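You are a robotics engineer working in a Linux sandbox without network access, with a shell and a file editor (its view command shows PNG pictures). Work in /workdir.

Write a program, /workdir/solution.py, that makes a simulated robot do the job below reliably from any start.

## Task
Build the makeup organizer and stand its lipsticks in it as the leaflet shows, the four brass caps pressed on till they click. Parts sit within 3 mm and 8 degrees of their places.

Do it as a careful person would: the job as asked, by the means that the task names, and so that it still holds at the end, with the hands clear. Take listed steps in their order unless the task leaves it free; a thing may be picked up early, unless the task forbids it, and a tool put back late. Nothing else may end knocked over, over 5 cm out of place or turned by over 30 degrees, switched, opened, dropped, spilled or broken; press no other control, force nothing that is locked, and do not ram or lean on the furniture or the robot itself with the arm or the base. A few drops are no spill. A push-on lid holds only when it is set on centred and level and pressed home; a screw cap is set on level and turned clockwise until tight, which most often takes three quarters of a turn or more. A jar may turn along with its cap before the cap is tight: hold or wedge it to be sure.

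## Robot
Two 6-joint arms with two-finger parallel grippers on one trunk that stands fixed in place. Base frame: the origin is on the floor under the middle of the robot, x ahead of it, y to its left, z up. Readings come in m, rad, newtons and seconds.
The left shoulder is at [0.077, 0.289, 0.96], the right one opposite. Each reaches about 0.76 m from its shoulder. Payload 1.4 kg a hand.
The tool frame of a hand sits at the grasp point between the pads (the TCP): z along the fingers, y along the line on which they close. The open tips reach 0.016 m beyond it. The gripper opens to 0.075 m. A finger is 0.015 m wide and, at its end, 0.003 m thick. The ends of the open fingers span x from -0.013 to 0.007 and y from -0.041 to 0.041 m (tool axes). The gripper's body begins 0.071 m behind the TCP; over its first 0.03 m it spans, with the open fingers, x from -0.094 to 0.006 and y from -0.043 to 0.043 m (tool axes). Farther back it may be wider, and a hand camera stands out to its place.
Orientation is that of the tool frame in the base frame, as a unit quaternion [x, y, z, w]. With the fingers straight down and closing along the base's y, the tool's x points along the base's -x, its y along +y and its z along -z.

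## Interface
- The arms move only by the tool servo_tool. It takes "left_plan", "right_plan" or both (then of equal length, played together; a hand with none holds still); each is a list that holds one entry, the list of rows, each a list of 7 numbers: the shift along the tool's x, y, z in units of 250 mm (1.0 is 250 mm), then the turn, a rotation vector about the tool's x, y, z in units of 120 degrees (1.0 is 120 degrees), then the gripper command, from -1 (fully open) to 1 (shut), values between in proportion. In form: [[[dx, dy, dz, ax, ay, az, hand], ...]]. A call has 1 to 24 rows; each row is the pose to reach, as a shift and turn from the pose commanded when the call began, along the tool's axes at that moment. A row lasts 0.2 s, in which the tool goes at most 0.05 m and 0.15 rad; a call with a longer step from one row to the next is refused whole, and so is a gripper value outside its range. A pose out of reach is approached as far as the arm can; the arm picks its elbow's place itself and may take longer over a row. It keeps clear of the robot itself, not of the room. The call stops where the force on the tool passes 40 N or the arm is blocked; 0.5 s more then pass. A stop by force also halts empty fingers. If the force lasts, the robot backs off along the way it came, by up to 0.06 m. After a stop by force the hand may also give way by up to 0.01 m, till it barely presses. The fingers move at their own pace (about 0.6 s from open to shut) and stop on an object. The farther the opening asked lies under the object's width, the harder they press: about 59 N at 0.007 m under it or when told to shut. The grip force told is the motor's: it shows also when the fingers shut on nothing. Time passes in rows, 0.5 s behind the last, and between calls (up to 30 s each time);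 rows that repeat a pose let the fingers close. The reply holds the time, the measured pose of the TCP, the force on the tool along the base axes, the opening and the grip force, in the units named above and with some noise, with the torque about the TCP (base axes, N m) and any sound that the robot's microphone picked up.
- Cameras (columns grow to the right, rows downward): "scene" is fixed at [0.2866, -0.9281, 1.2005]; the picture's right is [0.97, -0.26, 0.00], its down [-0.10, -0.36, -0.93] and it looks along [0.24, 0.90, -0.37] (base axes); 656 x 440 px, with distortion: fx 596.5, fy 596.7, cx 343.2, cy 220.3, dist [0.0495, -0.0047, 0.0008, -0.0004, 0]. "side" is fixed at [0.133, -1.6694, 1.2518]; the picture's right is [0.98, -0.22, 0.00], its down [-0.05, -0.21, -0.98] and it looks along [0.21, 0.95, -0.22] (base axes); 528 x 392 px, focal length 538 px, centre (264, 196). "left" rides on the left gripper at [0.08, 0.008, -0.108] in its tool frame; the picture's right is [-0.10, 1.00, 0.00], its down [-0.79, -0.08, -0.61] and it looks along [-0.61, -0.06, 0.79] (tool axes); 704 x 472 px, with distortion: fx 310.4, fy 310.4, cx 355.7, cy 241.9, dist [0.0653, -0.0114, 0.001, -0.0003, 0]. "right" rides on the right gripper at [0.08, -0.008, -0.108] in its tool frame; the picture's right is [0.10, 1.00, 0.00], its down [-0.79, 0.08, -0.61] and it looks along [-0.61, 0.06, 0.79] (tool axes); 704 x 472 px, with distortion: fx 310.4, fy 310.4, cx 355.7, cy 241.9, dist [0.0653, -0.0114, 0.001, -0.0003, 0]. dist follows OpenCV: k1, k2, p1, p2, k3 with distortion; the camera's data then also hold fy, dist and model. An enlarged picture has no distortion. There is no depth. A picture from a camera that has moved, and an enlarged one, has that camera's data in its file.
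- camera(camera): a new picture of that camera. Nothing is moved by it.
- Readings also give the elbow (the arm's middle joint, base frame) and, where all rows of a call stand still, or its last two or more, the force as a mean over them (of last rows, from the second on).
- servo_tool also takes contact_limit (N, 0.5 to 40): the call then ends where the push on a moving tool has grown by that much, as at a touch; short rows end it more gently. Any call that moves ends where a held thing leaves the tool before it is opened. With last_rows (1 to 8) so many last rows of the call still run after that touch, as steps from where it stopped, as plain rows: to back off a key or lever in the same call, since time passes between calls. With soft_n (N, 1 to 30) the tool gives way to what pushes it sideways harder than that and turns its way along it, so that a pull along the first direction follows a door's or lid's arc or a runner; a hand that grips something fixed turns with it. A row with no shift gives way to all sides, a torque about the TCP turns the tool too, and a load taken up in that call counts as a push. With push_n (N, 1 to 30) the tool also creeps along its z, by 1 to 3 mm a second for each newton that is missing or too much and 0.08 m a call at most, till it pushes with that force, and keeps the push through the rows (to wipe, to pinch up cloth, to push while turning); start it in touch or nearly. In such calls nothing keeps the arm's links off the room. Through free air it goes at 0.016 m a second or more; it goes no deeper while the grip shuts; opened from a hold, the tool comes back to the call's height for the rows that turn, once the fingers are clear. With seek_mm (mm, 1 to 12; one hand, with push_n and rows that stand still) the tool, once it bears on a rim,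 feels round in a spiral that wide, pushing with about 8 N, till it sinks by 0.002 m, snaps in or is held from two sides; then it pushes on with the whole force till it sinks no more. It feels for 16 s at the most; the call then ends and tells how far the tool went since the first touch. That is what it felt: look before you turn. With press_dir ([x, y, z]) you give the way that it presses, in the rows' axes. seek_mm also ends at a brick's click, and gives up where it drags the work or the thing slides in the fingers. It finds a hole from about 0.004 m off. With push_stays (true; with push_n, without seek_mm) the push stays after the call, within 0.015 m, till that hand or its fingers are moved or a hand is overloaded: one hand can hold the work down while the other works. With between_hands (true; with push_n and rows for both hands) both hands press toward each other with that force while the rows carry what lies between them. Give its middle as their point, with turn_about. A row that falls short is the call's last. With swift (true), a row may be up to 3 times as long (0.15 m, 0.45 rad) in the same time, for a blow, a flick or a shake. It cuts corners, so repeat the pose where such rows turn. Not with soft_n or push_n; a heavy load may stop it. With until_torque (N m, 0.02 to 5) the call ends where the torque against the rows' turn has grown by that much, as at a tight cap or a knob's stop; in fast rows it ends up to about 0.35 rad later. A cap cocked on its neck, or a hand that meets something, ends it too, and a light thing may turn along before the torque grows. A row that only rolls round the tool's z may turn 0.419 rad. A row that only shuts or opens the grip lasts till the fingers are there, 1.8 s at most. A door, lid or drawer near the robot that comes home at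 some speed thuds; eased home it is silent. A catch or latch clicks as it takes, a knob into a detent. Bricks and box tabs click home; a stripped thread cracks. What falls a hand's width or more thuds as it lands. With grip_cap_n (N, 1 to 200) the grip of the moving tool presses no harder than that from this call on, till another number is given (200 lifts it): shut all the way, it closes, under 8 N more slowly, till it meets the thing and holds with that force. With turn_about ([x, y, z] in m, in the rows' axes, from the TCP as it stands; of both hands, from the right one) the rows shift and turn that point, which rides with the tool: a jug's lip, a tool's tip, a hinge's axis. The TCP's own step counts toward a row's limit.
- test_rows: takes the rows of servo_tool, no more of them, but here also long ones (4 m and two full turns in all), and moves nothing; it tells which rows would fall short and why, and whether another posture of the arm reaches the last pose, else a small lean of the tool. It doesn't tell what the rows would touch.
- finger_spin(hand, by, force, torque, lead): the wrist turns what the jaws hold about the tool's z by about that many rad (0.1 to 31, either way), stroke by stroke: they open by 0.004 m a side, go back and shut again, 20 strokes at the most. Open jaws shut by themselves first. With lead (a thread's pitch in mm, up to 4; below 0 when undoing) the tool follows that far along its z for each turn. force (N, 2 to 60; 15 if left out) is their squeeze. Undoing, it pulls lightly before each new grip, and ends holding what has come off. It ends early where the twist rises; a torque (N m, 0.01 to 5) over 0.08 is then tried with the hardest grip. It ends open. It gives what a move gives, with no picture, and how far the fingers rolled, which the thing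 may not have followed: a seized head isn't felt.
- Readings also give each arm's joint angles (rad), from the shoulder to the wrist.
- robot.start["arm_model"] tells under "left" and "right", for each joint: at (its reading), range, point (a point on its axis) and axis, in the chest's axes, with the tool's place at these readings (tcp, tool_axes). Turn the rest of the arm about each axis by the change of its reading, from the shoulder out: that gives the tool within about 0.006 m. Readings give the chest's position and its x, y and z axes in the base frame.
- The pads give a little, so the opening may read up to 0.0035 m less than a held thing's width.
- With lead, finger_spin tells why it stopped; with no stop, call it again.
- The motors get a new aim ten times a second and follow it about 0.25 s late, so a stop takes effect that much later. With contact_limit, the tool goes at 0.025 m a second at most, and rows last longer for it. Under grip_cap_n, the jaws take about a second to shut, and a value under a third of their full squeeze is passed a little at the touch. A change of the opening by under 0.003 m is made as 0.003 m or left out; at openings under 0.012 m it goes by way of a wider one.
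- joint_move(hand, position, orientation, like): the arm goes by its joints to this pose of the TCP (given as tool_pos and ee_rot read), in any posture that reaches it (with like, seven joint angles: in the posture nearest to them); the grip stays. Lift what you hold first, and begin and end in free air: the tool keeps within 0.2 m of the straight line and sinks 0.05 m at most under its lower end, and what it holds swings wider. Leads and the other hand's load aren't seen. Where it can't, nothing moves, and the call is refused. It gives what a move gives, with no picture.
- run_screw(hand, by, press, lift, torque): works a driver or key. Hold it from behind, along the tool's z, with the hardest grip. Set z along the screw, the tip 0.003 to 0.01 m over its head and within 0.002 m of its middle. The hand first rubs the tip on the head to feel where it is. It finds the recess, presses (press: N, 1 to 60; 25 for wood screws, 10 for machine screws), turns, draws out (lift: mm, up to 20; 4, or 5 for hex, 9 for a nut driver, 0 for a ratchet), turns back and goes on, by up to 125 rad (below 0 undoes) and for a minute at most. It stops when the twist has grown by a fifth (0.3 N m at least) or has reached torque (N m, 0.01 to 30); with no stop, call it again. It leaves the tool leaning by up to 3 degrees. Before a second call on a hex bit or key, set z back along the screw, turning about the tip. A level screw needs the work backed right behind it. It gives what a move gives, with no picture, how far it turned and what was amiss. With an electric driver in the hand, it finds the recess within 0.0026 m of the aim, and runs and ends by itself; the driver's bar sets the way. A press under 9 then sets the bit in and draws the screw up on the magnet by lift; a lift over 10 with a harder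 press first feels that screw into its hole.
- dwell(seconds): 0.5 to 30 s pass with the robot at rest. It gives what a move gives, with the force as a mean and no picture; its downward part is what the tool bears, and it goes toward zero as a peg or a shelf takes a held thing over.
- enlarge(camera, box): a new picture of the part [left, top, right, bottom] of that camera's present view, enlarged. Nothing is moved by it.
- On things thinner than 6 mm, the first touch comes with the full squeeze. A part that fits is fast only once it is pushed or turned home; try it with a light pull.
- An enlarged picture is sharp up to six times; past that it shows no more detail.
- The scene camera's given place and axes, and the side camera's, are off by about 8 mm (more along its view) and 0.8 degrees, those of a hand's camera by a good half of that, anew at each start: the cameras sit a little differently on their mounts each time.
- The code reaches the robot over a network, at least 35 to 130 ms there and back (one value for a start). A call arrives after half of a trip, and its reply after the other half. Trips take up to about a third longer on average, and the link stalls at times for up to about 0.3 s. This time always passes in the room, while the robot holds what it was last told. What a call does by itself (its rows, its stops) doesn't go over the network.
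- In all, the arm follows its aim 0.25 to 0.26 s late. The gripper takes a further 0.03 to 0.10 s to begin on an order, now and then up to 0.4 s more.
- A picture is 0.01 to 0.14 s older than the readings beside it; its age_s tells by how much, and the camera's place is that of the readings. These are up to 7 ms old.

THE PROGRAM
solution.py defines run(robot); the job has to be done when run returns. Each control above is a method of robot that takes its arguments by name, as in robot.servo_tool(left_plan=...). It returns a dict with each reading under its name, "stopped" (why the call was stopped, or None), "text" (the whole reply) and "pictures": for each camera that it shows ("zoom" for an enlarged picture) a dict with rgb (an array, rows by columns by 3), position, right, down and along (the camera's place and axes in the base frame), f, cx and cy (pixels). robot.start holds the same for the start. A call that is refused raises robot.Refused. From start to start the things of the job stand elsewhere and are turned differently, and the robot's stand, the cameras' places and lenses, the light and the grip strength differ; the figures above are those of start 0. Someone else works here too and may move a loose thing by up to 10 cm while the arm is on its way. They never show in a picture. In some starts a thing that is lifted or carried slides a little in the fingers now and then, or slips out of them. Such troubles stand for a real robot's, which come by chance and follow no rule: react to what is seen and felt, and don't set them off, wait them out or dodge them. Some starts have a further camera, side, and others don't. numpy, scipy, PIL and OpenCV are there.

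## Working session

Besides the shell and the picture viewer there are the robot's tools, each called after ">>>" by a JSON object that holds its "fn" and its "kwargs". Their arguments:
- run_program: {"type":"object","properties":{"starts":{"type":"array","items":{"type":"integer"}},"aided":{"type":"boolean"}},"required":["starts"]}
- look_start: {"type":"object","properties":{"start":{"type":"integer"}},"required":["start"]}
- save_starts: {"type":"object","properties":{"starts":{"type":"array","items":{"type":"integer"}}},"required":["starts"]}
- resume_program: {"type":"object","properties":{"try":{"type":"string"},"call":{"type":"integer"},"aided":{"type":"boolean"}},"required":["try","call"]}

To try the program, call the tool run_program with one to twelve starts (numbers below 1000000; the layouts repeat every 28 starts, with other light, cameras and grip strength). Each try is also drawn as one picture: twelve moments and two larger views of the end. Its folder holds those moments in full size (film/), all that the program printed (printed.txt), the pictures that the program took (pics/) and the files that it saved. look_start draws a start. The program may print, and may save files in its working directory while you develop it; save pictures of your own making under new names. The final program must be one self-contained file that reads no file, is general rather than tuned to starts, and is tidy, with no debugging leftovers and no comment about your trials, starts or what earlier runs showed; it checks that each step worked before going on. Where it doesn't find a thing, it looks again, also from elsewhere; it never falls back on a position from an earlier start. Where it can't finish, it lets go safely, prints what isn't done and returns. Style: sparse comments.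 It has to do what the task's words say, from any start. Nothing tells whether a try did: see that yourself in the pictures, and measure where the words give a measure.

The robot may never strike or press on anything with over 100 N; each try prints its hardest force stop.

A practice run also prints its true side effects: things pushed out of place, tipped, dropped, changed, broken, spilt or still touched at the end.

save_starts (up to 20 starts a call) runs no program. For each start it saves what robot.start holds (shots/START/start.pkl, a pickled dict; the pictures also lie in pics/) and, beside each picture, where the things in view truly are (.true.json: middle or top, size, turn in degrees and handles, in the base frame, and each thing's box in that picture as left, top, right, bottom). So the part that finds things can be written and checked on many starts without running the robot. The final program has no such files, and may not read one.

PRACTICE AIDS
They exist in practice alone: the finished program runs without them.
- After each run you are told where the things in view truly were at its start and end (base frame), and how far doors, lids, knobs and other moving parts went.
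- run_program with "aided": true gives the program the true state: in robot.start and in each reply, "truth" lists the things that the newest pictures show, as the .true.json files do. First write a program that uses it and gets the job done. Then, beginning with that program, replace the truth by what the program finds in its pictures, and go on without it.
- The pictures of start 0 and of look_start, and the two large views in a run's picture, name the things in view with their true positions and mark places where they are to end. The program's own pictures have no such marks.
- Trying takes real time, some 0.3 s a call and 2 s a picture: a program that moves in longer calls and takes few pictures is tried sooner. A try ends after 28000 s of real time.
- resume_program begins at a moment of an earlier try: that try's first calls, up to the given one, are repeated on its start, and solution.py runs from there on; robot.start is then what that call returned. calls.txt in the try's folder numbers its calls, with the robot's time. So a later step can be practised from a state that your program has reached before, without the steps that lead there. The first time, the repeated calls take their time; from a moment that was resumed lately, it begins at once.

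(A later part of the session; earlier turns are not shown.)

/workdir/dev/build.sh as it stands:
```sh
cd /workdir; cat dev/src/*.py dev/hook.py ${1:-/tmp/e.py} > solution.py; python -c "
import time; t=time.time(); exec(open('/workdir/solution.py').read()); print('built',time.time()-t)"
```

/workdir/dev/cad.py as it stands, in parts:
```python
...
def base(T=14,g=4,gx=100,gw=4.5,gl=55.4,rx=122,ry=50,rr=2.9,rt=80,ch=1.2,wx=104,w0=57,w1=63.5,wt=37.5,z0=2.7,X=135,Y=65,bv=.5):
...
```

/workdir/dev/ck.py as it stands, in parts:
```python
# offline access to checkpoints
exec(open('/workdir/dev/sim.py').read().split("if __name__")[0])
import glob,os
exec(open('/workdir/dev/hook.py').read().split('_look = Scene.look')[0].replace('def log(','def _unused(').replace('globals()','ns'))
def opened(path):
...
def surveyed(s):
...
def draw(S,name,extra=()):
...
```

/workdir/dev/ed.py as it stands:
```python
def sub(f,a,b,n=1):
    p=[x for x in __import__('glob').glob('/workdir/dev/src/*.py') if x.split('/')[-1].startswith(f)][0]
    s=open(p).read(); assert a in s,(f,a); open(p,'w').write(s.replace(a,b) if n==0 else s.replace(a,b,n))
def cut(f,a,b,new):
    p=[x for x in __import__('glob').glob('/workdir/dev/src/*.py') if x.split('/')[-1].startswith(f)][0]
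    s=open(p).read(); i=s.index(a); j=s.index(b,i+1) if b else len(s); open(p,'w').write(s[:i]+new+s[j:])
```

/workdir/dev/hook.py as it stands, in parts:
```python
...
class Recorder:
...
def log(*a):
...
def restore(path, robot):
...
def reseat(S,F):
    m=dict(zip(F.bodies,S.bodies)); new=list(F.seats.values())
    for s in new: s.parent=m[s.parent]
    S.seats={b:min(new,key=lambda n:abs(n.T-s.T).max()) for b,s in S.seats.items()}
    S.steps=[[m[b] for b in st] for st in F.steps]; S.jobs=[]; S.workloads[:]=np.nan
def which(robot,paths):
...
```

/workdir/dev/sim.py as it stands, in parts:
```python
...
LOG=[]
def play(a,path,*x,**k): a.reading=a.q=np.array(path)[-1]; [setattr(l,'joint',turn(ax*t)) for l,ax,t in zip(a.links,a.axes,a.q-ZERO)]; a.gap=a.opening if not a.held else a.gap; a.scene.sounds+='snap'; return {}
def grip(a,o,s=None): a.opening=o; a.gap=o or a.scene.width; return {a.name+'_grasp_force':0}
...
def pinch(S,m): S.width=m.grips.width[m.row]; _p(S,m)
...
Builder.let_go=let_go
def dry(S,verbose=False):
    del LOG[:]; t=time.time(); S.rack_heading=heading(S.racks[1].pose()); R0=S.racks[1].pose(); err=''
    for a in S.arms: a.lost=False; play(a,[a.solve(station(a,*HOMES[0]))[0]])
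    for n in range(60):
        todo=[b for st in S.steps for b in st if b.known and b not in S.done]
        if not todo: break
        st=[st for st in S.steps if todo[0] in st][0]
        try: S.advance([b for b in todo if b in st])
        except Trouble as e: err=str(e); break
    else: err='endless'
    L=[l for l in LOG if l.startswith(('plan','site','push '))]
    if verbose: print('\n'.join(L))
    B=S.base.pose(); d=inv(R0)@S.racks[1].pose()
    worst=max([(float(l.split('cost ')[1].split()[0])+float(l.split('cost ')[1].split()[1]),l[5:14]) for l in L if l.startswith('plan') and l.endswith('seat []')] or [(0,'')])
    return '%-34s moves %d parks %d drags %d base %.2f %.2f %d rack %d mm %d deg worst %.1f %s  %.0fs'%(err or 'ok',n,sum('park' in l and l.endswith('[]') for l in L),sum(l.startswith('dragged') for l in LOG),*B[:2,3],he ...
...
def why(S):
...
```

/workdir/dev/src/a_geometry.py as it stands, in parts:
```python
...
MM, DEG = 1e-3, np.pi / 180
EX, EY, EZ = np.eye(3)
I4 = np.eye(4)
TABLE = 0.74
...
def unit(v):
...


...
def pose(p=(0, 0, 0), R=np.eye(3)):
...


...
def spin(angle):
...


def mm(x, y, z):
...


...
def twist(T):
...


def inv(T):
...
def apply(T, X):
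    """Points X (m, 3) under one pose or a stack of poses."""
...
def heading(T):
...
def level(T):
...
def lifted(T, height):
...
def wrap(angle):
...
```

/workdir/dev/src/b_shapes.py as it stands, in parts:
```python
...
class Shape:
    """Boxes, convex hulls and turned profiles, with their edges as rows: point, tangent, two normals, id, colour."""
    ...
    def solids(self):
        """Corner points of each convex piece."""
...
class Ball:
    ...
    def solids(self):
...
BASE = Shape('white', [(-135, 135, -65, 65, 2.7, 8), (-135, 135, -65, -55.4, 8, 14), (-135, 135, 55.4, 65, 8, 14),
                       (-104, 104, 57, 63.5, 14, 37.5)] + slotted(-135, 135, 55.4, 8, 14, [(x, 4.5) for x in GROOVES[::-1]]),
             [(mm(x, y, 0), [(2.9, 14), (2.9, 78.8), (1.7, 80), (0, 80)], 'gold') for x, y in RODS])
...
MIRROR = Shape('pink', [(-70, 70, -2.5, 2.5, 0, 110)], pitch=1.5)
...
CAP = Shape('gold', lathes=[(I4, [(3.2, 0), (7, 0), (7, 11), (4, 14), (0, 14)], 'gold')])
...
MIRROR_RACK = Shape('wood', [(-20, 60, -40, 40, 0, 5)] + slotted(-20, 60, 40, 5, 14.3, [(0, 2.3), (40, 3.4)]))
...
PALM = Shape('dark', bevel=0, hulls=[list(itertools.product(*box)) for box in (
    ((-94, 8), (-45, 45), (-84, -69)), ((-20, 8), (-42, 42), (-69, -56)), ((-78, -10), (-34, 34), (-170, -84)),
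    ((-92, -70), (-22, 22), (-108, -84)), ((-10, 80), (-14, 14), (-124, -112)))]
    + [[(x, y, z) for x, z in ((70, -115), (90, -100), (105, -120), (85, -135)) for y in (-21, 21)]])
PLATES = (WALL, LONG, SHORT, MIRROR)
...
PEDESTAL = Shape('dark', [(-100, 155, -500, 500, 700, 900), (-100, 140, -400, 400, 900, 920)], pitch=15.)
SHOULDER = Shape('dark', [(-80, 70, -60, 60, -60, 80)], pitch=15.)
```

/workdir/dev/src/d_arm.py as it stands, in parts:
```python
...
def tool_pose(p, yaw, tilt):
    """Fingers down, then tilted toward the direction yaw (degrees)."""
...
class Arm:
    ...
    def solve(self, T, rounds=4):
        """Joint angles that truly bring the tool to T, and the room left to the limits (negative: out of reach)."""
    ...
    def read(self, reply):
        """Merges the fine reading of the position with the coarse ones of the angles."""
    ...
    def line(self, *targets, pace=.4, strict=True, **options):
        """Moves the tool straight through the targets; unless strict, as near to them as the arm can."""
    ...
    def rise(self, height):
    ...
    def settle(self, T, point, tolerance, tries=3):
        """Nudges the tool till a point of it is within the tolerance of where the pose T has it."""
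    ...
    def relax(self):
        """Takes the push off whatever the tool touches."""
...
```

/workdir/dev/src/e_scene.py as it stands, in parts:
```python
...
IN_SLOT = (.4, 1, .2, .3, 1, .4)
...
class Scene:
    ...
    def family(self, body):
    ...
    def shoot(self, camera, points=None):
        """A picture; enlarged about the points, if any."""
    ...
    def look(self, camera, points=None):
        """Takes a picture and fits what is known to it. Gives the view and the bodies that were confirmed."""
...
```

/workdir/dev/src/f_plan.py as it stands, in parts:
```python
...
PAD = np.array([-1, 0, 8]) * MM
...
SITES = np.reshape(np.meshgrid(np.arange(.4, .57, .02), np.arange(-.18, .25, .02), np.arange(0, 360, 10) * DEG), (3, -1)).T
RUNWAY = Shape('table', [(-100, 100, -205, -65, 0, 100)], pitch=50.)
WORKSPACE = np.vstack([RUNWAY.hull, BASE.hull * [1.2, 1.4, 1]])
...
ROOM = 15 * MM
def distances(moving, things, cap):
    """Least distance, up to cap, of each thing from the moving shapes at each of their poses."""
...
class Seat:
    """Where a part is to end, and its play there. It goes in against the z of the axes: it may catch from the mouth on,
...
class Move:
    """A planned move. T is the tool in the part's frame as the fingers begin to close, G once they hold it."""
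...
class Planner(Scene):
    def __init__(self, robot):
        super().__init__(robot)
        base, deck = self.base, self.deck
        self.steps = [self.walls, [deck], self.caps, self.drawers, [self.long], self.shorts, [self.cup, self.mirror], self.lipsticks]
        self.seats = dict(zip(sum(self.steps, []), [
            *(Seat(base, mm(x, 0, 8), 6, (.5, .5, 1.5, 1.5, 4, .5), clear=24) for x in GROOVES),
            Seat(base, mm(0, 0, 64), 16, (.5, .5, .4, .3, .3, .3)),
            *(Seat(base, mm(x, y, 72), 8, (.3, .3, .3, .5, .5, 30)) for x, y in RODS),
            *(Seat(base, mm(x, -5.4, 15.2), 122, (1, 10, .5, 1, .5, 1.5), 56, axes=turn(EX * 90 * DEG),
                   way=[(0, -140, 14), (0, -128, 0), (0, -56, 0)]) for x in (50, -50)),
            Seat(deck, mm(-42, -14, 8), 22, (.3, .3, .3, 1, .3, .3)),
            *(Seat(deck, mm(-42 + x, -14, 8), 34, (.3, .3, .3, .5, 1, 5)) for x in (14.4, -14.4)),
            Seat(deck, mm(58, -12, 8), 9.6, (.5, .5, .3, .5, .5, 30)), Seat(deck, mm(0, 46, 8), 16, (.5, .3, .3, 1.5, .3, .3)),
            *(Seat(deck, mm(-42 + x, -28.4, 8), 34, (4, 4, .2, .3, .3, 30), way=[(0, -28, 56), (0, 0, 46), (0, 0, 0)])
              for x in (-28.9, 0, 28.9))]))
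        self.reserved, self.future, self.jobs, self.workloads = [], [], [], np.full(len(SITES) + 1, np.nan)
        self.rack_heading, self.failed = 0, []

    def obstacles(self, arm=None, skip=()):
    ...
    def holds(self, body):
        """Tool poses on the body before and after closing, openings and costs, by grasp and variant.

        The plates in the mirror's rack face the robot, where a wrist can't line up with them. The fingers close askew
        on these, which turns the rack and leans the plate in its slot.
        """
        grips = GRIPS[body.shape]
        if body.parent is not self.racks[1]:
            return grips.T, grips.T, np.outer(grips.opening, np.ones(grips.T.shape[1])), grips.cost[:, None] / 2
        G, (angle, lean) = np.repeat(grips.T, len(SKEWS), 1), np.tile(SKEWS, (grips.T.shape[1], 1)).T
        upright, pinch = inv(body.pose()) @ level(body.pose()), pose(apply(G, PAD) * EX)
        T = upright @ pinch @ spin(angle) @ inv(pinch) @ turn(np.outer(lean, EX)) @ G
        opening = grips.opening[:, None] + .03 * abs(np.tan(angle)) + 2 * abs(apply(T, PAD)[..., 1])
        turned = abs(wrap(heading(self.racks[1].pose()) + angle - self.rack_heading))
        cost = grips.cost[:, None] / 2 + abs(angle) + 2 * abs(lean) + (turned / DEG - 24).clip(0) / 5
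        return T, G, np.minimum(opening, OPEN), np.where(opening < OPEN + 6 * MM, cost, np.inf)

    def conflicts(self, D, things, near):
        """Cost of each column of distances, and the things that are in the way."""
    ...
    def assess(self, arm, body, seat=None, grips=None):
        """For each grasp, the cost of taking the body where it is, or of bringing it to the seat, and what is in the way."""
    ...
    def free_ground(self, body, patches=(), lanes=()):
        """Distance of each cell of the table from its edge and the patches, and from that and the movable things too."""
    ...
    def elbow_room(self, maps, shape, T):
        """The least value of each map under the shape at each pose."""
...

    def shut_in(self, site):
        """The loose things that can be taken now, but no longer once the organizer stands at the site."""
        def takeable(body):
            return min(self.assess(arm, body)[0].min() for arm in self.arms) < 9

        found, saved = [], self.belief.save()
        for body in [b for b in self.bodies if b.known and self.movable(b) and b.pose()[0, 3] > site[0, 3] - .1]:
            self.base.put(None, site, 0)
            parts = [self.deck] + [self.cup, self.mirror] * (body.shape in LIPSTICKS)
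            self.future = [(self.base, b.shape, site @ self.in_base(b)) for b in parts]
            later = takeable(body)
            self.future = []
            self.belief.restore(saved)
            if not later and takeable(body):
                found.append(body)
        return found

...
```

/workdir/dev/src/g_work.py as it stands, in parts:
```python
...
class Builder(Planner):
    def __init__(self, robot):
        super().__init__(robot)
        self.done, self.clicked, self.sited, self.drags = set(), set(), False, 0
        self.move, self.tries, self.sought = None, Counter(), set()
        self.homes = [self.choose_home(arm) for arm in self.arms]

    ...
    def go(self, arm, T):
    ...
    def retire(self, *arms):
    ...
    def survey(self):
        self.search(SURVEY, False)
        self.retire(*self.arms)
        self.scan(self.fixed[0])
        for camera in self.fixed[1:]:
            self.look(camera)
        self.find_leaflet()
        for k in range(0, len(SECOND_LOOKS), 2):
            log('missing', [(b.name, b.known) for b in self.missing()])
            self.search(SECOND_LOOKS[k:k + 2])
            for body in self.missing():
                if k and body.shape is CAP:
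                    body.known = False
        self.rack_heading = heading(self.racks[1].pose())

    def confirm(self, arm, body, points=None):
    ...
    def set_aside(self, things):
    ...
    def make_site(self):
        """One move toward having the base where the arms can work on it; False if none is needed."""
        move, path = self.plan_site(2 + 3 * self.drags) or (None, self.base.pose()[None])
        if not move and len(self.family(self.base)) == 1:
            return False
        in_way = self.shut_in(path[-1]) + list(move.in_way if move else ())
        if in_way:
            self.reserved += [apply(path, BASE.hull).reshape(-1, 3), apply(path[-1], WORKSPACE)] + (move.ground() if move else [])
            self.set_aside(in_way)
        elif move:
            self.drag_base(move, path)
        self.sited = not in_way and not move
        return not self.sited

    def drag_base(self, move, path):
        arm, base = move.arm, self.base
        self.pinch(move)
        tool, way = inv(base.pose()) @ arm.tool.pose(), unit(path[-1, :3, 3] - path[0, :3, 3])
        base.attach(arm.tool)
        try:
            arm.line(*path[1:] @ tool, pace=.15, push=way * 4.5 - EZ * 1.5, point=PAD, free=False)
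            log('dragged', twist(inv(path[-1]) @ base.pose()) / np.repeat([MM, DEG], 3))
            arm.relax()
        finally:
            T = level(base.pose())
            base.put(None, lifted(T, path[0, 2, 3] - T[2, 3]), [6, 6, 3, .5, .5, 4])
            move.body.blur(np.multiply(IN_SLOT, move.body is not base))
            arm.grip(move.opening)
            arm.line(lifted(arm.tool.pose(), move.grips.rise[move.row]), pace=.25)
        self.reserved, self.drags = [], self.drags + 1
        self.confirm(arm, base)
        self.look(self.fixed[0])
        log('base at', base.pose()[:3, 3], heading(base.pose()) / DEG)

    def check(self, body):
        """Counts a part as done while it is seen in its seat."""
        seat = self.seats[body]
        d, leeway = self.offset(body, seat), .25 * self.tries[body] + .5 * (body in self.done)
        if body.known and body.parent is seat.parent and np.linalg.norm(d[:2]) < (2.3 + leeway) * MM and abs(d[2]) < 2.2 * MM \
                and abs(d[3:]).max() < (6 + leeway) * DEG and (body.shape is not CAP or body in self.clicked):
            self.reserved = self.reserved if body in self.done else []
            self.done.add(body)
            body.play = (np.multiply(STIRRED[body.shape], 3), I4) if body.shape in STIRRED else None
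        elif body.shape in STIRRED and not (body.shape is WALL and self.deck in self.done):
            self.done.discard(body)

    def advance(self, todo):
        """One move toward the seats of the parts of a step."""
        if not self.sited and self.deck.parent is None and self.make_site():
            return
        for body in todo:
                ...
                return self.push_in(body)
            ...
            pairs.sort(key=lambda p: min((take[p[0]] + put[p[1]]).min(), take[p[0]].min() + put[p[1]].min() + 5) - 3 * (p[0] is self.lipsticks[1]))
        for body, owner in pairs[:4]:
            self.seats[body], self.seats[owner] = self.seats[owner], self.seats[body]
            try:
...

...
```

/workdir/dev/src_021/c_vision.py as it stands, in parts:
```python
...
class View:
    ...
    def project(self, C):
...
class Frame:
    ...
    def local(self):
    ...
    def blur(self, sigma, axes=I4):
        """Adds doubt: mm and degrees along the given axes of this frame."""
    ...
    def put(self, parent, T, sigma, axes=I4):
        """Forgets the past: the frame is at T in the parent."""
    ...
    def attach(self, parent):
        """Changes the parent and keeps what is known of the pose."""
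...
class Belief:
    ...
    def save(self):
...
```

```bash
cd /workdir; cat > /tmp/p4.py <<'E'
from ed import *
sub('b_',"SHOULDER = Shape('dark', [(-80, 70, -60, 60, -60, 80)], pitch=15.)","SHOULDER = Shape('dark', [(-80, 65, -60, 60, -60, 40)], pitch=15.)")
sub('f_',"""        turned = abs(wrap(heading(self.racks[1].pose()) + angle - self.rack_heading))
        cost = grips.cost[:, None] / 2 + abs(angle) + 2 * abs(lean) + (turned / DEG - 24).clip(0) / 5
""","""        cost = grips.cost[:, None] / 2 + abs(angle) + 2 * abs(lean)
""")
sub('f_',"self.rack_heading, self.failed = 0, []","self.rack_home, self.failed = I4, []")
sub('g_',"self.rack_heading = heading(self.racks[1].pose())","self.rack_home = self.racks[1].pose()")
sub('f_',"    def shut_in(self",'''    def ease(self, body):
        """The least cost of taking the body; for a plate, with a grasp that also brings it to its seat."""
        costs = [self.assess(arm, body)[0].min(1) for arm in self.arms]
        if body.shape in PLATES:
            costs = [cost + self.assess(arm, body, self.seats[body])[0].min(1) if cost.min() < np.inf else cost
                     for arm, cost in zip(self.arms, costs)]
        return np.min(costs)

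    def plan_rack(self, wanted):
        """The move that drags the mirror's rack by the mirror to where the wanted thing is easier to take, if any.

        The rack is turned and then pushed square to the mirror, since that would slide along its slot.
        """
        rack, mirror, saved = self.racks[1], self.mirror, self.belief.save()
        family, (T, G, opening, _) = [b for b in self.family(rack) if b.known], self.holds(mirror)
        things, now, options = self.obstacles(None, family), rack.pose(), []
        ground = self.free_ground(rack, [apply(self.base.pose(), RUNWAY.hull)] * (self.drawers[0] not in self.done))[:1]
        for arm in self.arms:
            first, in_way = self.assess(arm, mirror)
            for i, j in zip(*np.unravel_index(np.argsort(first.ravel())[:min(np.isfinite(first).sum(), 40)], first.shape)):
                held = level(mirror.pose() @ T[i, j] @ inv(G[i, j]))
                paths = held @ HAULS @ inv(level(mirror.pose())) @ now
                tools = held @ HAULS @ inv(held) @ mirror.pose() @ T[i, j]
                cost = (first[i, j] + self.effort(arm, tools[2::2])[1].max(0)) / 2 + abs(twist(inv(now) @ paths[-1])) @ [15, 15, 0, 0, 0, .5]
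                cost[self.elbow_room(ground, MIRROR_RACK, paths[-1])[0] < 0] += 3
                options += [(cost[k], arm, i, j, paths[:, k], tools[:, k], in_way[i, j]) for k in np.flatnonzero(cost < np.inf)]
        best, choice, needs = min(self.ease(wanted) - 1, 40), None, {}
        for cost, arm, i, j, path, tools, in_way in sorted(options, key=lambda option: option[0]):
            key = tuple(np.rint(twist(inv(now) @ path[-1]) / [.02, .02, 1, 1, 1, 12 * DEG]))
            if cost + 1.5 >= best or len(needs) > 70:
                break
            if cost + needs.get(key, 0) >= best:
                continue
            q, effort = self.effort(arm, tools, True)
            swept = distances([(b.shape, path @ inv(now) @ b.pose()) for b in family], things, ROOM).min(1, keepdims=True) + 2 * MM
            swept[-1] = ROOM
            extra, hit = self.conflicts(np.minimum(swept, distances(arm.solids(q, 0 * q[:, 0]), things, ROOM).min(1, keepdims=True)), things, ['table'])
            cost += extra[0] + 9 * (wanted in in_way + hit[0])
            if cost < best and effort.max() < np.inf:
                if key not in needs:
                    rack.put(None, path[-1], 0)
                    needs[key] = self.ease(wanted)
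                    self.belief.restore(saved)
                if cost + needs[key] < best:
                    goal = Seat(None, path[-1] @ inv(now) @ mirror.pose())
                    best, choice = cost + needs[key], (Move(arm, mirror, i, T[i, j], G[i, j], opening[i, j], goal, in_way + hit[0]), path)
        log('rack for', wanted.name, 'now %.1f best %.1f tried %d of %d' % (self.ease(wanted), best, len(needs), len(options)), *([choice[0].arm.name, twist(inv(now) @ choice[1][-1])[[0, 1, 5]] / [MM, MM, DEG], 'skew %.0f' % (heading(inv(now) @ choice[1][0]) / DEG), [b.name for b in choice[0].in_way]] if choice else []))
        return choice

    def shut_in(self''')
sub('f_',"RUNWAY = Shape","""HAULS = np.array([[spin(min(k / 3, 1) * angle * DEG) @ mm(0, max(k / 3 - 1, 0) * shift, 0)
                   for angle in range(-48, 49, 12) for shift in range(-150, 151, 25)] for k in range(7)])
RUNWAY = Shape""")
cut('g_',"        if in_way:\n            self.reserved += [apply(path, BASE.hull)","    def check(self",'''        if in_way:
            self.reserved += [apply(path, BASE.hull).reshape(-1, 3), apply(path[-1], WORKSPACE)] + (move.ground() if move else [])
            self.set_aside(in_way)
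        elif move:
            self.drag(self.base, move, path, 4.5)
        self.sited = not in_way and not move
        return not self.sited

    def shift_rack(self, wanted):
        """One move toward having the mirror's rack where the wanted thing can be taken; False if none helps."""
        rack = self.racks[1]
        near = np.linalg.norm(wanted.pose()[:2, 3] - rack.pose()[:2, 3]) < .25
        if self.mirror.parent is not rack or not near or self.ease(wanted) < 6.5 + self.drags[rack]:
            return False
        move, path = self.plan_rack(wanted) or (None, None)
        if move and move.in_way:
            self.reserved += [apply(path @ inv(rack.pose()) @ self.mirror.pose(), MIRROR.hull * [1, 25, 1]).reshape(-1, 3)] + move.ground()
            self.set_aside(move.in_way)
        elif move:
            self.drag(rack, move, path, 1)
        return bool(move)

    def drag(self, thing, move, path, force):
        """Slides the base or a rack along the path, by itself or by a part that stands in it."""
        arm = move.arm
        self.pinch(move)
        tool, way = inv(thing.pose()) @ arm.tool.pose(), unit(path[-1, :3, 3] - path[-2, :3, 3])
        thing.attach(arm.tool)
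        try:
            arm.line(*path[1:] @ tool, pace=.15, strict=False, push=(way - EZ / 3) * force, point=PAD, free=False)
            log('dragged', thing.name, twist(inv(path[-1]) @ thing.pose()) / np.repeat([MM, DEG], 3))
            arm.relax()
        finally:
            T = level(thing.pose())
            thing.put(None, lifted(T, path[0, 2, 3] - T[2, 3]), [6, 6, 3, .5, .5, 4])
            for part in self.family(thing)[1:]:
                part.blur(*part.play or [IN_SLOT])
            arm.grip(move.opening)
            arm.rise(move.grips.rise[move.row])
        self.reserved = []
        self.drags[thing] += 1
        self.confirm(arm, thing)
        self.look(self.fixed[0])
        log('now at', thing.pose()[:3, 3], heading(thing.pose()) / DEG)

''')
sub('g_',"set(), set(), False, 0","set(), set(), False, Counter()")
sub('g_',"2 + 3 * self.drags)","2 + 3 * self.drags[self.base])")
sub('g_',"""        for body, owner in pairs[:4]:
""","""        if self.shift_rack(pairs[0][0]):
            return
        for body, owner in pairs[:4]:
""")
E
PYTHONPATH=dev python /tmp/p4.py
sed -i 's/S.rack_heading=heading(S.racks\[1\].pose())/S.rack_home=S.racks[1].pose()/; s/(.plan.,.site.,.push .)/("plan","site","push ","rack")/' dev/sim.py
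python - <<'E'
s=open('/workdir/dev/sim.py').read()
s=s.replace("def dry(S","Fitting.run=lambda f:f.arm.play([f.arm.solve(f.tool(np.array([0,0,f.seat.short,0,0,0])))[0]])=={}\ndef dry(S")
open('/workdir/dev/sim.py','w').write(s)
s=open('/workdir/dev/hook.py').read()
s=s.replace("S.jobs=[];","S.drags=S.drags if isinstance(S.drags,Counter) else Counter({S.base:S.drags}); S.jobs=[];")
open('/workdir/dev/hook.py','w').write(s)
E
cat > dev/dry.py <<'E'
# dry run on the survey checkpoints: dry.py s... [-v]
exec(open('/workdir/dev/ck.py').read())
for s in [int(a) for a in sys.argv[1:] if a[0]!='-']:
    S=surveyed(s); S.drags=Counter(); S.jobs=[]; S.workloads[:]=np.nan
    for a,b in itertools.combinations(S.caps,2):
        if np.linalg.norm(a.pose()[:3,3]-b.pose()[:3,3])<.011: b.known=False
    if '-d' in sys.argv: draw(S,f'/tmp/d{s}a.png')
    r=dry(S,'-v' in sys.argv); print(s,r,flush=True)
    if '-d' in sys.argv: draw(S,f'/tmp/d{s}b.png')
    if '-v' not in sys.argv: print(*['    '+l[:150]+'\n' for l in LOG if l.startswith('rack')][-4:],end='')
    if r[:2]!='ok' and '-w' in sys.argv: print('\n'.join([l for l in LOG if l.startswith('site')][-2:])); why(S)
E
export OMP_NUM_THREADS=1 OPENBLAS_NUM_THREADS=1; (timeout 560 python dev/dry.py 2 9 11 -v > /tmp/o1 2>&1 & timeout 560 python dev/dry.py 8 16 19 20 -w > /tmp/o2 2>&1; wait); grep -v "^plan.*seat \[\]" /tmp/o1 | cut -c1-170; cut -c1-200 /tmp/o2
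```

```text
Traceback (most recent call last):
  File "/workdir/dev/dry.py", line 8, in <module>
    r=dry(S,'-v' in sys.argv); print(s,r,flush=True)
  File "<string>", line 25, in dry
  File "/workdir/dev/src/g_work.py", line 339, in advance
    if not self.sited and self.deck.parent is None and self.make_site():
                                                       ~~~~~~~~~~~~~~^^
  File "/workdir/dev/src/g_work.py", line 293, in make_site
    move, path = self.plan_site(2 + 3 * self.drags) or (None, self.base.pose()[None])
                                    ~~^~~~~~~~~~~~
TypeError: unsupported operand type(s) for *: 'int' and 'Counter'
Traceback (most recent call last):
  File "/workdir/dev/dry.py", line 8, in <module>
    r=dry(S,'-v' in sys.argv); print(s,r,flush=True)
  File "<string>", line 25, in dry
  File "/workdir/dev/src/g_work.py", line 339, in advance
    if not self.sited and self.deck.parent is None and self.make_site():
                                                       ~~~~~~~~~~~~~~^^
  File "/workdir/dev/src/g_work.py", line 293, in make_site
    move, path = self.plan_site(2 + 3 * self.drags) or (None, self.base.pose()[None])
                                    ~~^~~~~~~~~~~~
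TypeError: unsupported operand type(s) for *: 'int' and 'Counter'Traceback (most recent call last):
  File "/tmp/p4.py", line 3, in <module>
    sub('f_',"""        turned = abs(wrap(heading(self.racks[1].pose()) + angle - self.rack_heading))
    ~~~^^^^^^^^^^^^^^^^^^^^^^^^^^^^^^^^^^^^^^^^^^^^^^^^^^^^^^^^^^^^^^^^^^^^^^^^^^^^^^^^^^^^^^^^^^^^^^
            cost = grips.cost[:, None] / 2 + abs(angle) + 2 * abs(lean) + (turned / DEG - 24).clip(0) / 5
            ^^^^^^^^^^^^^^^^^^^^^^^^^^^^^^^^^^^^^^^^^^^^^^^^^^^^^^^^^^^^^^^^^^^^^^^^^^^^^^^^^^^^^^^^^^^^^
    ""","""        cost = grips.cost[:, None] / 2 + abs(angle) + 2 * abs(lean)
    ^^^^^^^^^^^^^^^^^^^^^^^^^^^^^^^^^^^^^^^^^^^^^^^^^^^^^^^^^^^^^^^^^^^^^^^^^^
    """)
    ^^^^
  File "/workdir/dev/ed.py", line 3, in sub
    s=open(p).read(); assert a in s,(f,a); open(p,'w').write(s.replace(a,b) if n==0 else s.replace(a,b,n))
                             ^^^^^^
AssertionError: ('f_', '        turned = abs(wrap(heading(self.racks[1].pose()) + angle - self.rack_heading))\n        cost = grips.cost[:, None] / 2 + abs(angle) + 2 * abs(lean) + (turned / DEG - 24).clip(0) / 5\n')
```

```bash
cd /workdir; mv dev/src/f_tfit.py dev/src/fz_fit.py; sed -i '2d' /tmp/p4.py; PYTHONPATH=dev python /tmp/p4.py
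export OMP_NUM_THREADS=1 OPENBLAS_NUM_THREADS=1; (timeout 560 python dev/dry.py 2 9 11 -v > /tmp/o1 2>&1 & timeout 560 python dev/dry.py 8 16 19 20 -w > /tmp/o2 2>&1; wait); grep -v "^plan.*seat \[\]" /tmp/o1 | cut -c1-170; cut -c1-200 /tmp/o2
```

```text
site: stay 59.1 best 31.3 ideal 30.9 left base [0.48 0.06] 180 []
site: stay 28.6 best 28.6 ideal 28.6
site: stay 28.6 best 28.6 ideal 28.6
rack for cap now inf best 40.0 tried 71 of 2810
2 no way to move the cap             moves 8 parks 0 drags 1 base 0.48 0.06 179 rack 0 mm 0 deg worst 3.6 wall left  43s
site: stay 225.2 best 36.5 ideal 35.5 left base [ 0.48 -0.04] 150 ['orange lipstick', 'cap', 'cap']
plan orange lipstick left row 4 tilt 10 skew 0 0 cost 0.2 0.2 7.0 park [0.4  0.53] 0 []
site: stay 225.2 best 35.0 ideal 34.3 left base [ 0.48 -0.06] 150 ['cap', 'cap']
plan cap right row 5 tilt 20 skew 0 0 cost 0.5 0.4 4.3 park [ 0.48 -0.5 ] 0 []
site: stay 225.2 best 33.8 ideal 33.1 left base [ 0.48 -0.06] 150 ['cap']
plan cap left row 5 tilt 20 skew 0 0 cost 0.4 0.5 4.5 park [0.45 0.6 ] 0 []
site: stay 225.2 best 32.5 ideal 31.9 left base [ 0.48 -0.06] 150 []
site: stay 28.3 best 28.3 ideal 28.3
site: stay 28.3 best 28.3 ideal 28.3
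rack for cap now inf best 40.0 tried 71 of 2818
9 no way to move the cap             moves 11 parks 3 drags 1 base 0.48 -0.06 149 rack 0 mm 0 deg worst 4.3 deck left  90s
8 no way to move the cap             moves 11 parks 3 drags 1 base 0.46 -0.12 169 rack 0 mm 0 deg worst 1.7 deck left  58s
    rack for cap now inf best 40.0 tried 71 of 2873
site: stay 22.9 best 22.9 ideal 22.9
site: stay 22.9 best 22.9 ideal 22.9
    cap [ 0.72 -0.29] left min inf n 0 {}
    cap seat left min 1.4 n 26 {'deck': 15, 'base': 3, 'wall': 3}
    cap [ 0.72 -0.29] right min inf n 34 {'mirror': 34, 'long divider': 26, 'mirror rack': 24, 'table': 31, 'base': 8, 'cap': 4, 'deck': 2}
    cap seat right min 0.8 n 75 {'deck': 41, 'wall': 13, 'base': 9, 'long divider': 3, 'mirror rack': 1}
16 no way to move the long divider    moves 16 parks 4 drags 1 base 0.46 -0.02 -90 rack 0 mm 0 deg worst 1.9 deck left  248s
    rack for long divider now inf best 40.0 tried 71 of 2814
site: stay 74.3 best 26.1 ideal 25.7 right wall [ 0.46 -0.02] -90 []
site: stay 23.1 best 23.1 ideal 23.1
    long divider [ 0.65 -0.29] left min inf n 0 {}
    long divider seat left min 0.4 n 37 {}
    long divider [ 0.65 -0.29] right min inf n 629 {'short divider': 384, 'mirror': 584, 'wall rack': 312, 'table': 251}
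    long divider seat right min 0.4 n 30 {'deck': 10, 'wall': 2, 'drawer': 4}
19 ok                                 moves 25 parks 4 drags 1 base 0.46 0.04 -80 rack 34 mm -79 deg worst 4.1 long divi  81s
20 ok                                 moves 26 parks 5 drags 1 base 0.46 -0.04 -99 rack 45 mm -71 deg worst 4.5 long divi  115s
```

```bash
cd /workdir; export OMP_NUM_THREADS=1 OPENBLAS_NUM_THREADS=1; sed -i 's/len(needs) > 70/len(needs) > 1/' dev/src/f_plan.py; (timeout 560 python dev/dry.py 2 9 -d -w > /tmp/o1 2>&1 & timeout 560 python dev/dry.py 8 16 -d > /tmp/o2 2>&1; wait); cut -c1-200 /tmp/o1; python -c "
import cv2,numpy as np
cv2.imwrite('/tmp/m.png',np.hstack([cv2.imread(f'/tmp/d{s}b.png')[100:850,80:520] for s in (2,8,9,16)]))"
```

```text
2 no way to move the cap             moves 8 parks 0 drags 1 base 0.48 0.06 179 rack 0 mm 0 deg worst 3.6 wall left  28s
    rack for cap now inf best 40.0 tried 2 of 2810
site: stay 28.6 best 28.6 ideal 28.6
site: stay 28.6 best 28.6 ideal 28.6
    cap [0.71 0.03] left min inf n 14 {'base': 14, 'deck': 14, 'wall': 12, 'table': 14, 'cap': 5}
    cap seat left min 0.8 n 73 {'deck': 30, 'wall': 12, 'base': 5}
    cap [0.71 0.03] right min inf n 5 {'base': 4, 'deck': 5, 'table': 5, 'cap': 4, 'wall rack': 4, 'wall': 2}
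    cap seat right min inf n 25 {'wall': 13, 'deck': 25, 'base': 8, 'wall rack': 2}
9 no way to move the cap             moves 11 parks 3 drags 1 base 0.48 -0.06 149 rack 0 mm 0 deg worst 4.3 deck left  72s
    rack for cap now inf best 40.0 tried 2 of 2818
site: stay 28.3 best 28.3 ideal 28.3
site: stay 28.3 best 28.3 ideal 28.3
    cap [ 0.72 -0.24] left min inf n 0 {}
    cap seat left min 1.8 n 28 {'deck': 24, 'wall': 10, 'base': 5}
    cap [ 0.72 -0.24] right min inf n 33 {'wall rack': 18, 'mirror': 33, 'table': 30, 'mirror rack': 25, 'base': 10, 'long divider': 22, 'cap': 3, 'deck': 4}
    cap seat right min 0.9 n 58 {'deck': 31, 'wall': 13, 'base': 8, 'wall rack': 3}
```

View /tmp/m.png

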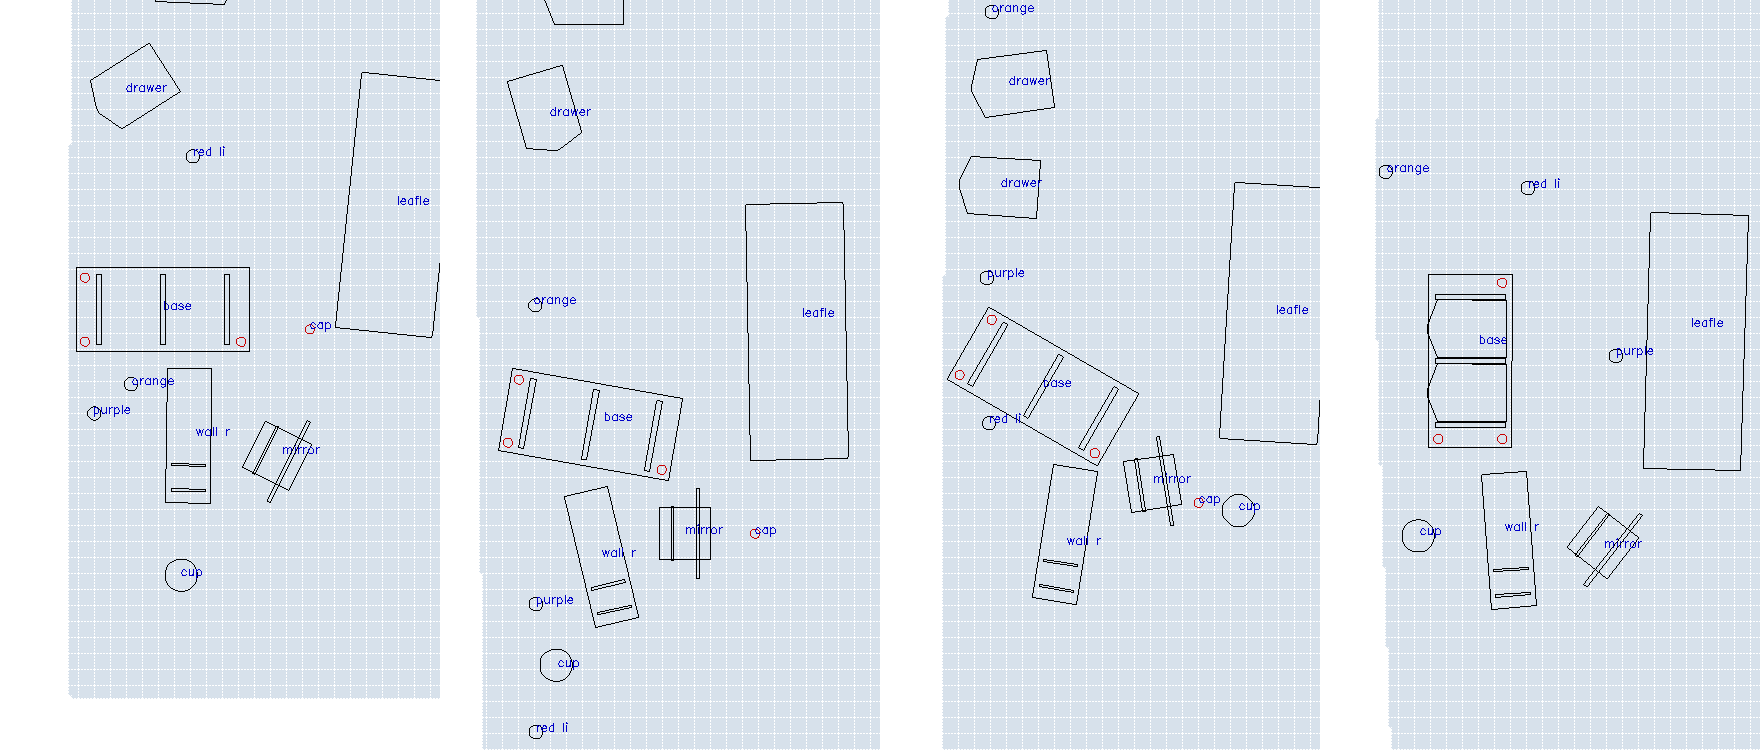

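```bash
cd /workdir; export OMP_NUM_THREADS=1 OPENBLAS_NUM_THREADS=1; cat > /tmp/a.py <<'E'
exec(open('/workdir/dev/ck.py').read())
for s in range(int(sys.argv[1]),28,2):
    S=surveyed(s); out=[]
    for b in S.caps+S.lipsticks+[S.cup,S.deck,S.long,S.mirror]+S.drawers:
        r=min(np.linalg.norm((b.pose()[:3,3]-a.links[0].local[:3,3])[:2]) for a in S.arms)
        R=[S.assess(a,b) for a in S.arms]; c=min(x[0].min() for x in R)
        if c>4.5 or b.shape is CAP and r>.62:
            w=Counter(getattr(t,'name',t) for x in R for v in x[1].values() for t in set(v))
            out.append('%s r%.3f c%.1f %s'%(b.name[:6],r,c,','.join(str(k)[:8] for k,n in w.most_common(2)) if c>4.5 else ''))
    print(s,' | '.join(out),flush=True)
E
(python /tmp/a.py 0 > /tmp/o1 & python /tmp/a.py 1 > /tmp/o2; wait); cat /tmp/o1 /tmp/o2 | sort -n
```

```text
0 
1 long d r0.561 cinf wall,mirror
2 cap r0.705 cinf base,table
3 long d r0.599 cinf wall,mirror
4 
5 long d r0.662 cinf wall,mirror
6 
7 cap r0.680 cinf table,mirror | long d r0.583 cinf wall,mirror
8 cap r0.665 cinf mirror,table
9 cap r0.665 cinf wall,mirror | cup r0.726 cinf mirror,long div | long d r0.576 cinf wall,mirror
10 
11 cap r0.649 c1.8  | cap r0.649 c1.8  | cap r0.649 c1.7  | long d r0.525 cinf mirror,wall
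12 purple r0.751 cinf base,table | long d r0.560 cinf wall,mirror
13 
14 long d r0.513 cinf mirror,wall
15 cap r0.651 cinf table,mirror | cup r0.684 cinf mirror,long div | long d r0.546 c5.0 mirror,wall
16 long d r0.602 cinf mirror,wall
17 cap r0.603 cinf base,table
18 
19 
20 
21 
22 deck r0.675 cinf table | long d r0.598 cinf wall,mirror
23 
24 long d r0.644 cinf wall,mirror
25 cap r0.683 cinf base,table | long d r0.651 cinf wall,mirror
26 
27 long d r0.535 cinf mirror,wall
```

```bash
cd /workdir; cat > /tmp/e.py <<'E'
def run(robot):
    cv2.setNumThreads(1)
    robot=Recorder(robot); S=which(robot,['021_start2/ck40.pkl']); S.retire(*S.arms); arm=S.arms[1]; arm.opening=0
    for th,x in ((55,.68),(65,.69),(78,.70)):
        T=lambda z:tool_pose([x,-.56,TABLE+z],-22,th)
        low=apply(T(0),PALM.hull)[:,2].min()-TABLE
        S.go(arm,T(-low+.03)); S.look(arm.camera); arm.settle(T(-low+.012),PAD,MM)
        out=[]
        for dz in range(6,-40,-5):
            if dz*MM-low<.008: break
            r=arm.play([arm.solve(T(-low+dz*MM))[0]],free=False); out.append('%d:%.1f'%(dz,(apply(arm.tool.pose(),PALM.hull)[:,2].min()-TABLE)/MM))
            if len(out)>2 and float(out[-1].split(':')[1])>dz+11: break
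        print(th,'low %.1f'%(low/MM),out)
        v=S.shoot(S.fixed[0],apply(arm.tool.pose(),PALM.hull[-8:]));im=v.image[...,::-1].copy()
        for c in PALM.corners[-2:]: cv2.polylines(im,[cv2.convexHull(v.project(apply(inv(S.fixed[0].pose())@arm.tool.pose(),c)).astype(np.int32))],True,(0,255,0))
        cv2.imwrite('cam%d.jpg'%th,im); arm.rise(.06)
E
sh dev/build.sh
```

```text
built 0.884577751159668
```

>>> {"fn": "resume_program", "kwargs": {"try": "021_start2", "call": 39}}

```text
start 2: the program ran to its end; ended at 142 s after 35 calls; force stops 0; side effects: none; picture: runs/027_start2/film.png
truly, at the start (base frame, m): organizer base middle [0.536, 0.067, 0.78], turned 177.0 degrees; bamboo wall panel middle [0.521, -0.049, 0.773], turned -91.0 degrees; bamboo wall panel middle [0.521, -0.094, 0.773], turned -91.0 degrees; bamboo wall panel middle [0.52, -0.139, 0.773], turned -91.0 degrees; organizer deck middle [0.642, 0.336, 0.755], turned -87.0 degrees; small pink drawer middle [0.531, 0.586, 0.763], turned 87.0 degrees; small pink drawer middle [0.43, 0.408, 0.763], turned -57.0 degrees; long divider middle [0.64, -0.156, 0.762], turned -27.0 degrees; short divider middle [0.52, -0.179, 0.762], turned -91.0 degrees; short divider middle [0.519, -0.219, 0.762], turned -91.0 degrees; framed mirror panel middle [0.676, -0.174, 0.8], turned -117.0 degrees; green brush cup middle [0.508, -0.351, 0.777], turned 83.0 degrees; red lipstick tube middle [0.526, 0.302, 0.778], turned 31.0 degrees; purple lipstick tube middle [0.373, -0.099, 0.778], turned -54.0 degrees; orange lipstick tube middle [0.43, -0.053, 0.778], turned 18.0 degrees; brass rod cap middle [0.529, 0.186, 0.747], turned -133.0 degrees
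truly, at the end (base frame, m): organizer base middle [0.484, 0.059, 0.78], turned 179.0 degrees; bamboo wall panel middle [0.521, -0.049, 0.773], turned -91.0 degrees; bamboo wall panel middle [0.521, -0.094, 0.773], turned -91.0 degrees; bamboo wall panel middle [0.52, -0.139, 0.773], turned -91.0 degrees; organizer deck middle [0.642, 0.336, 0.755], turned -87.0 degrees; small pink drawer middle [0.531, 0.586, 0.763], turned 87.0 degrees; small pink drawer middle [0.43, 0.408, 0.763], turned -57.0 degrees; long divider middle [0.64, -0.156, 0.762], turned -27.0 degrees; short divider middle [0.52, -0.179, 0.762], turned -91.0 degrees; short divider middle [0.519, -0.219, 0.762], turned -91.0 degrees; framed mirror panel middle [0.676, -0.174, 0.8], turned -117.0 degrees; green brush cup middle [0.508, -0.351, 0.777], turned 83.0 degrees; red lipstick tube middle [0.526, 0.302, 0.778], turned 31.0 degrees; purple lipstick tube middle [0.373, -0.099, 0.778], turned -54.0 degrees; orange lipstick tube middle [0.43, -0.053, 0.778], turned 18.0 degrees; brass rod cap middle [0.529, 0.186, 0.747], turned -133.0 degrees
55 low -17.2 ['6:5.5', '1:3.4', '-4:-0.5', '-9:-1.4']
[ WARN:0@14.349] global loadsave.cpp:1063 imwrite_ Unsupported depth image for selected encoder is fallbacked to CV_8U.
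65 low -44.4 ['6:8.2', '1:2.6', '-4:-0.5', '-9:-1.1', '-14:-1.3']
78 low -77.8 ['6:6.8', '1:1.5', '-4:-0.5', '-9:-0.9', '-14:-1.1']
```

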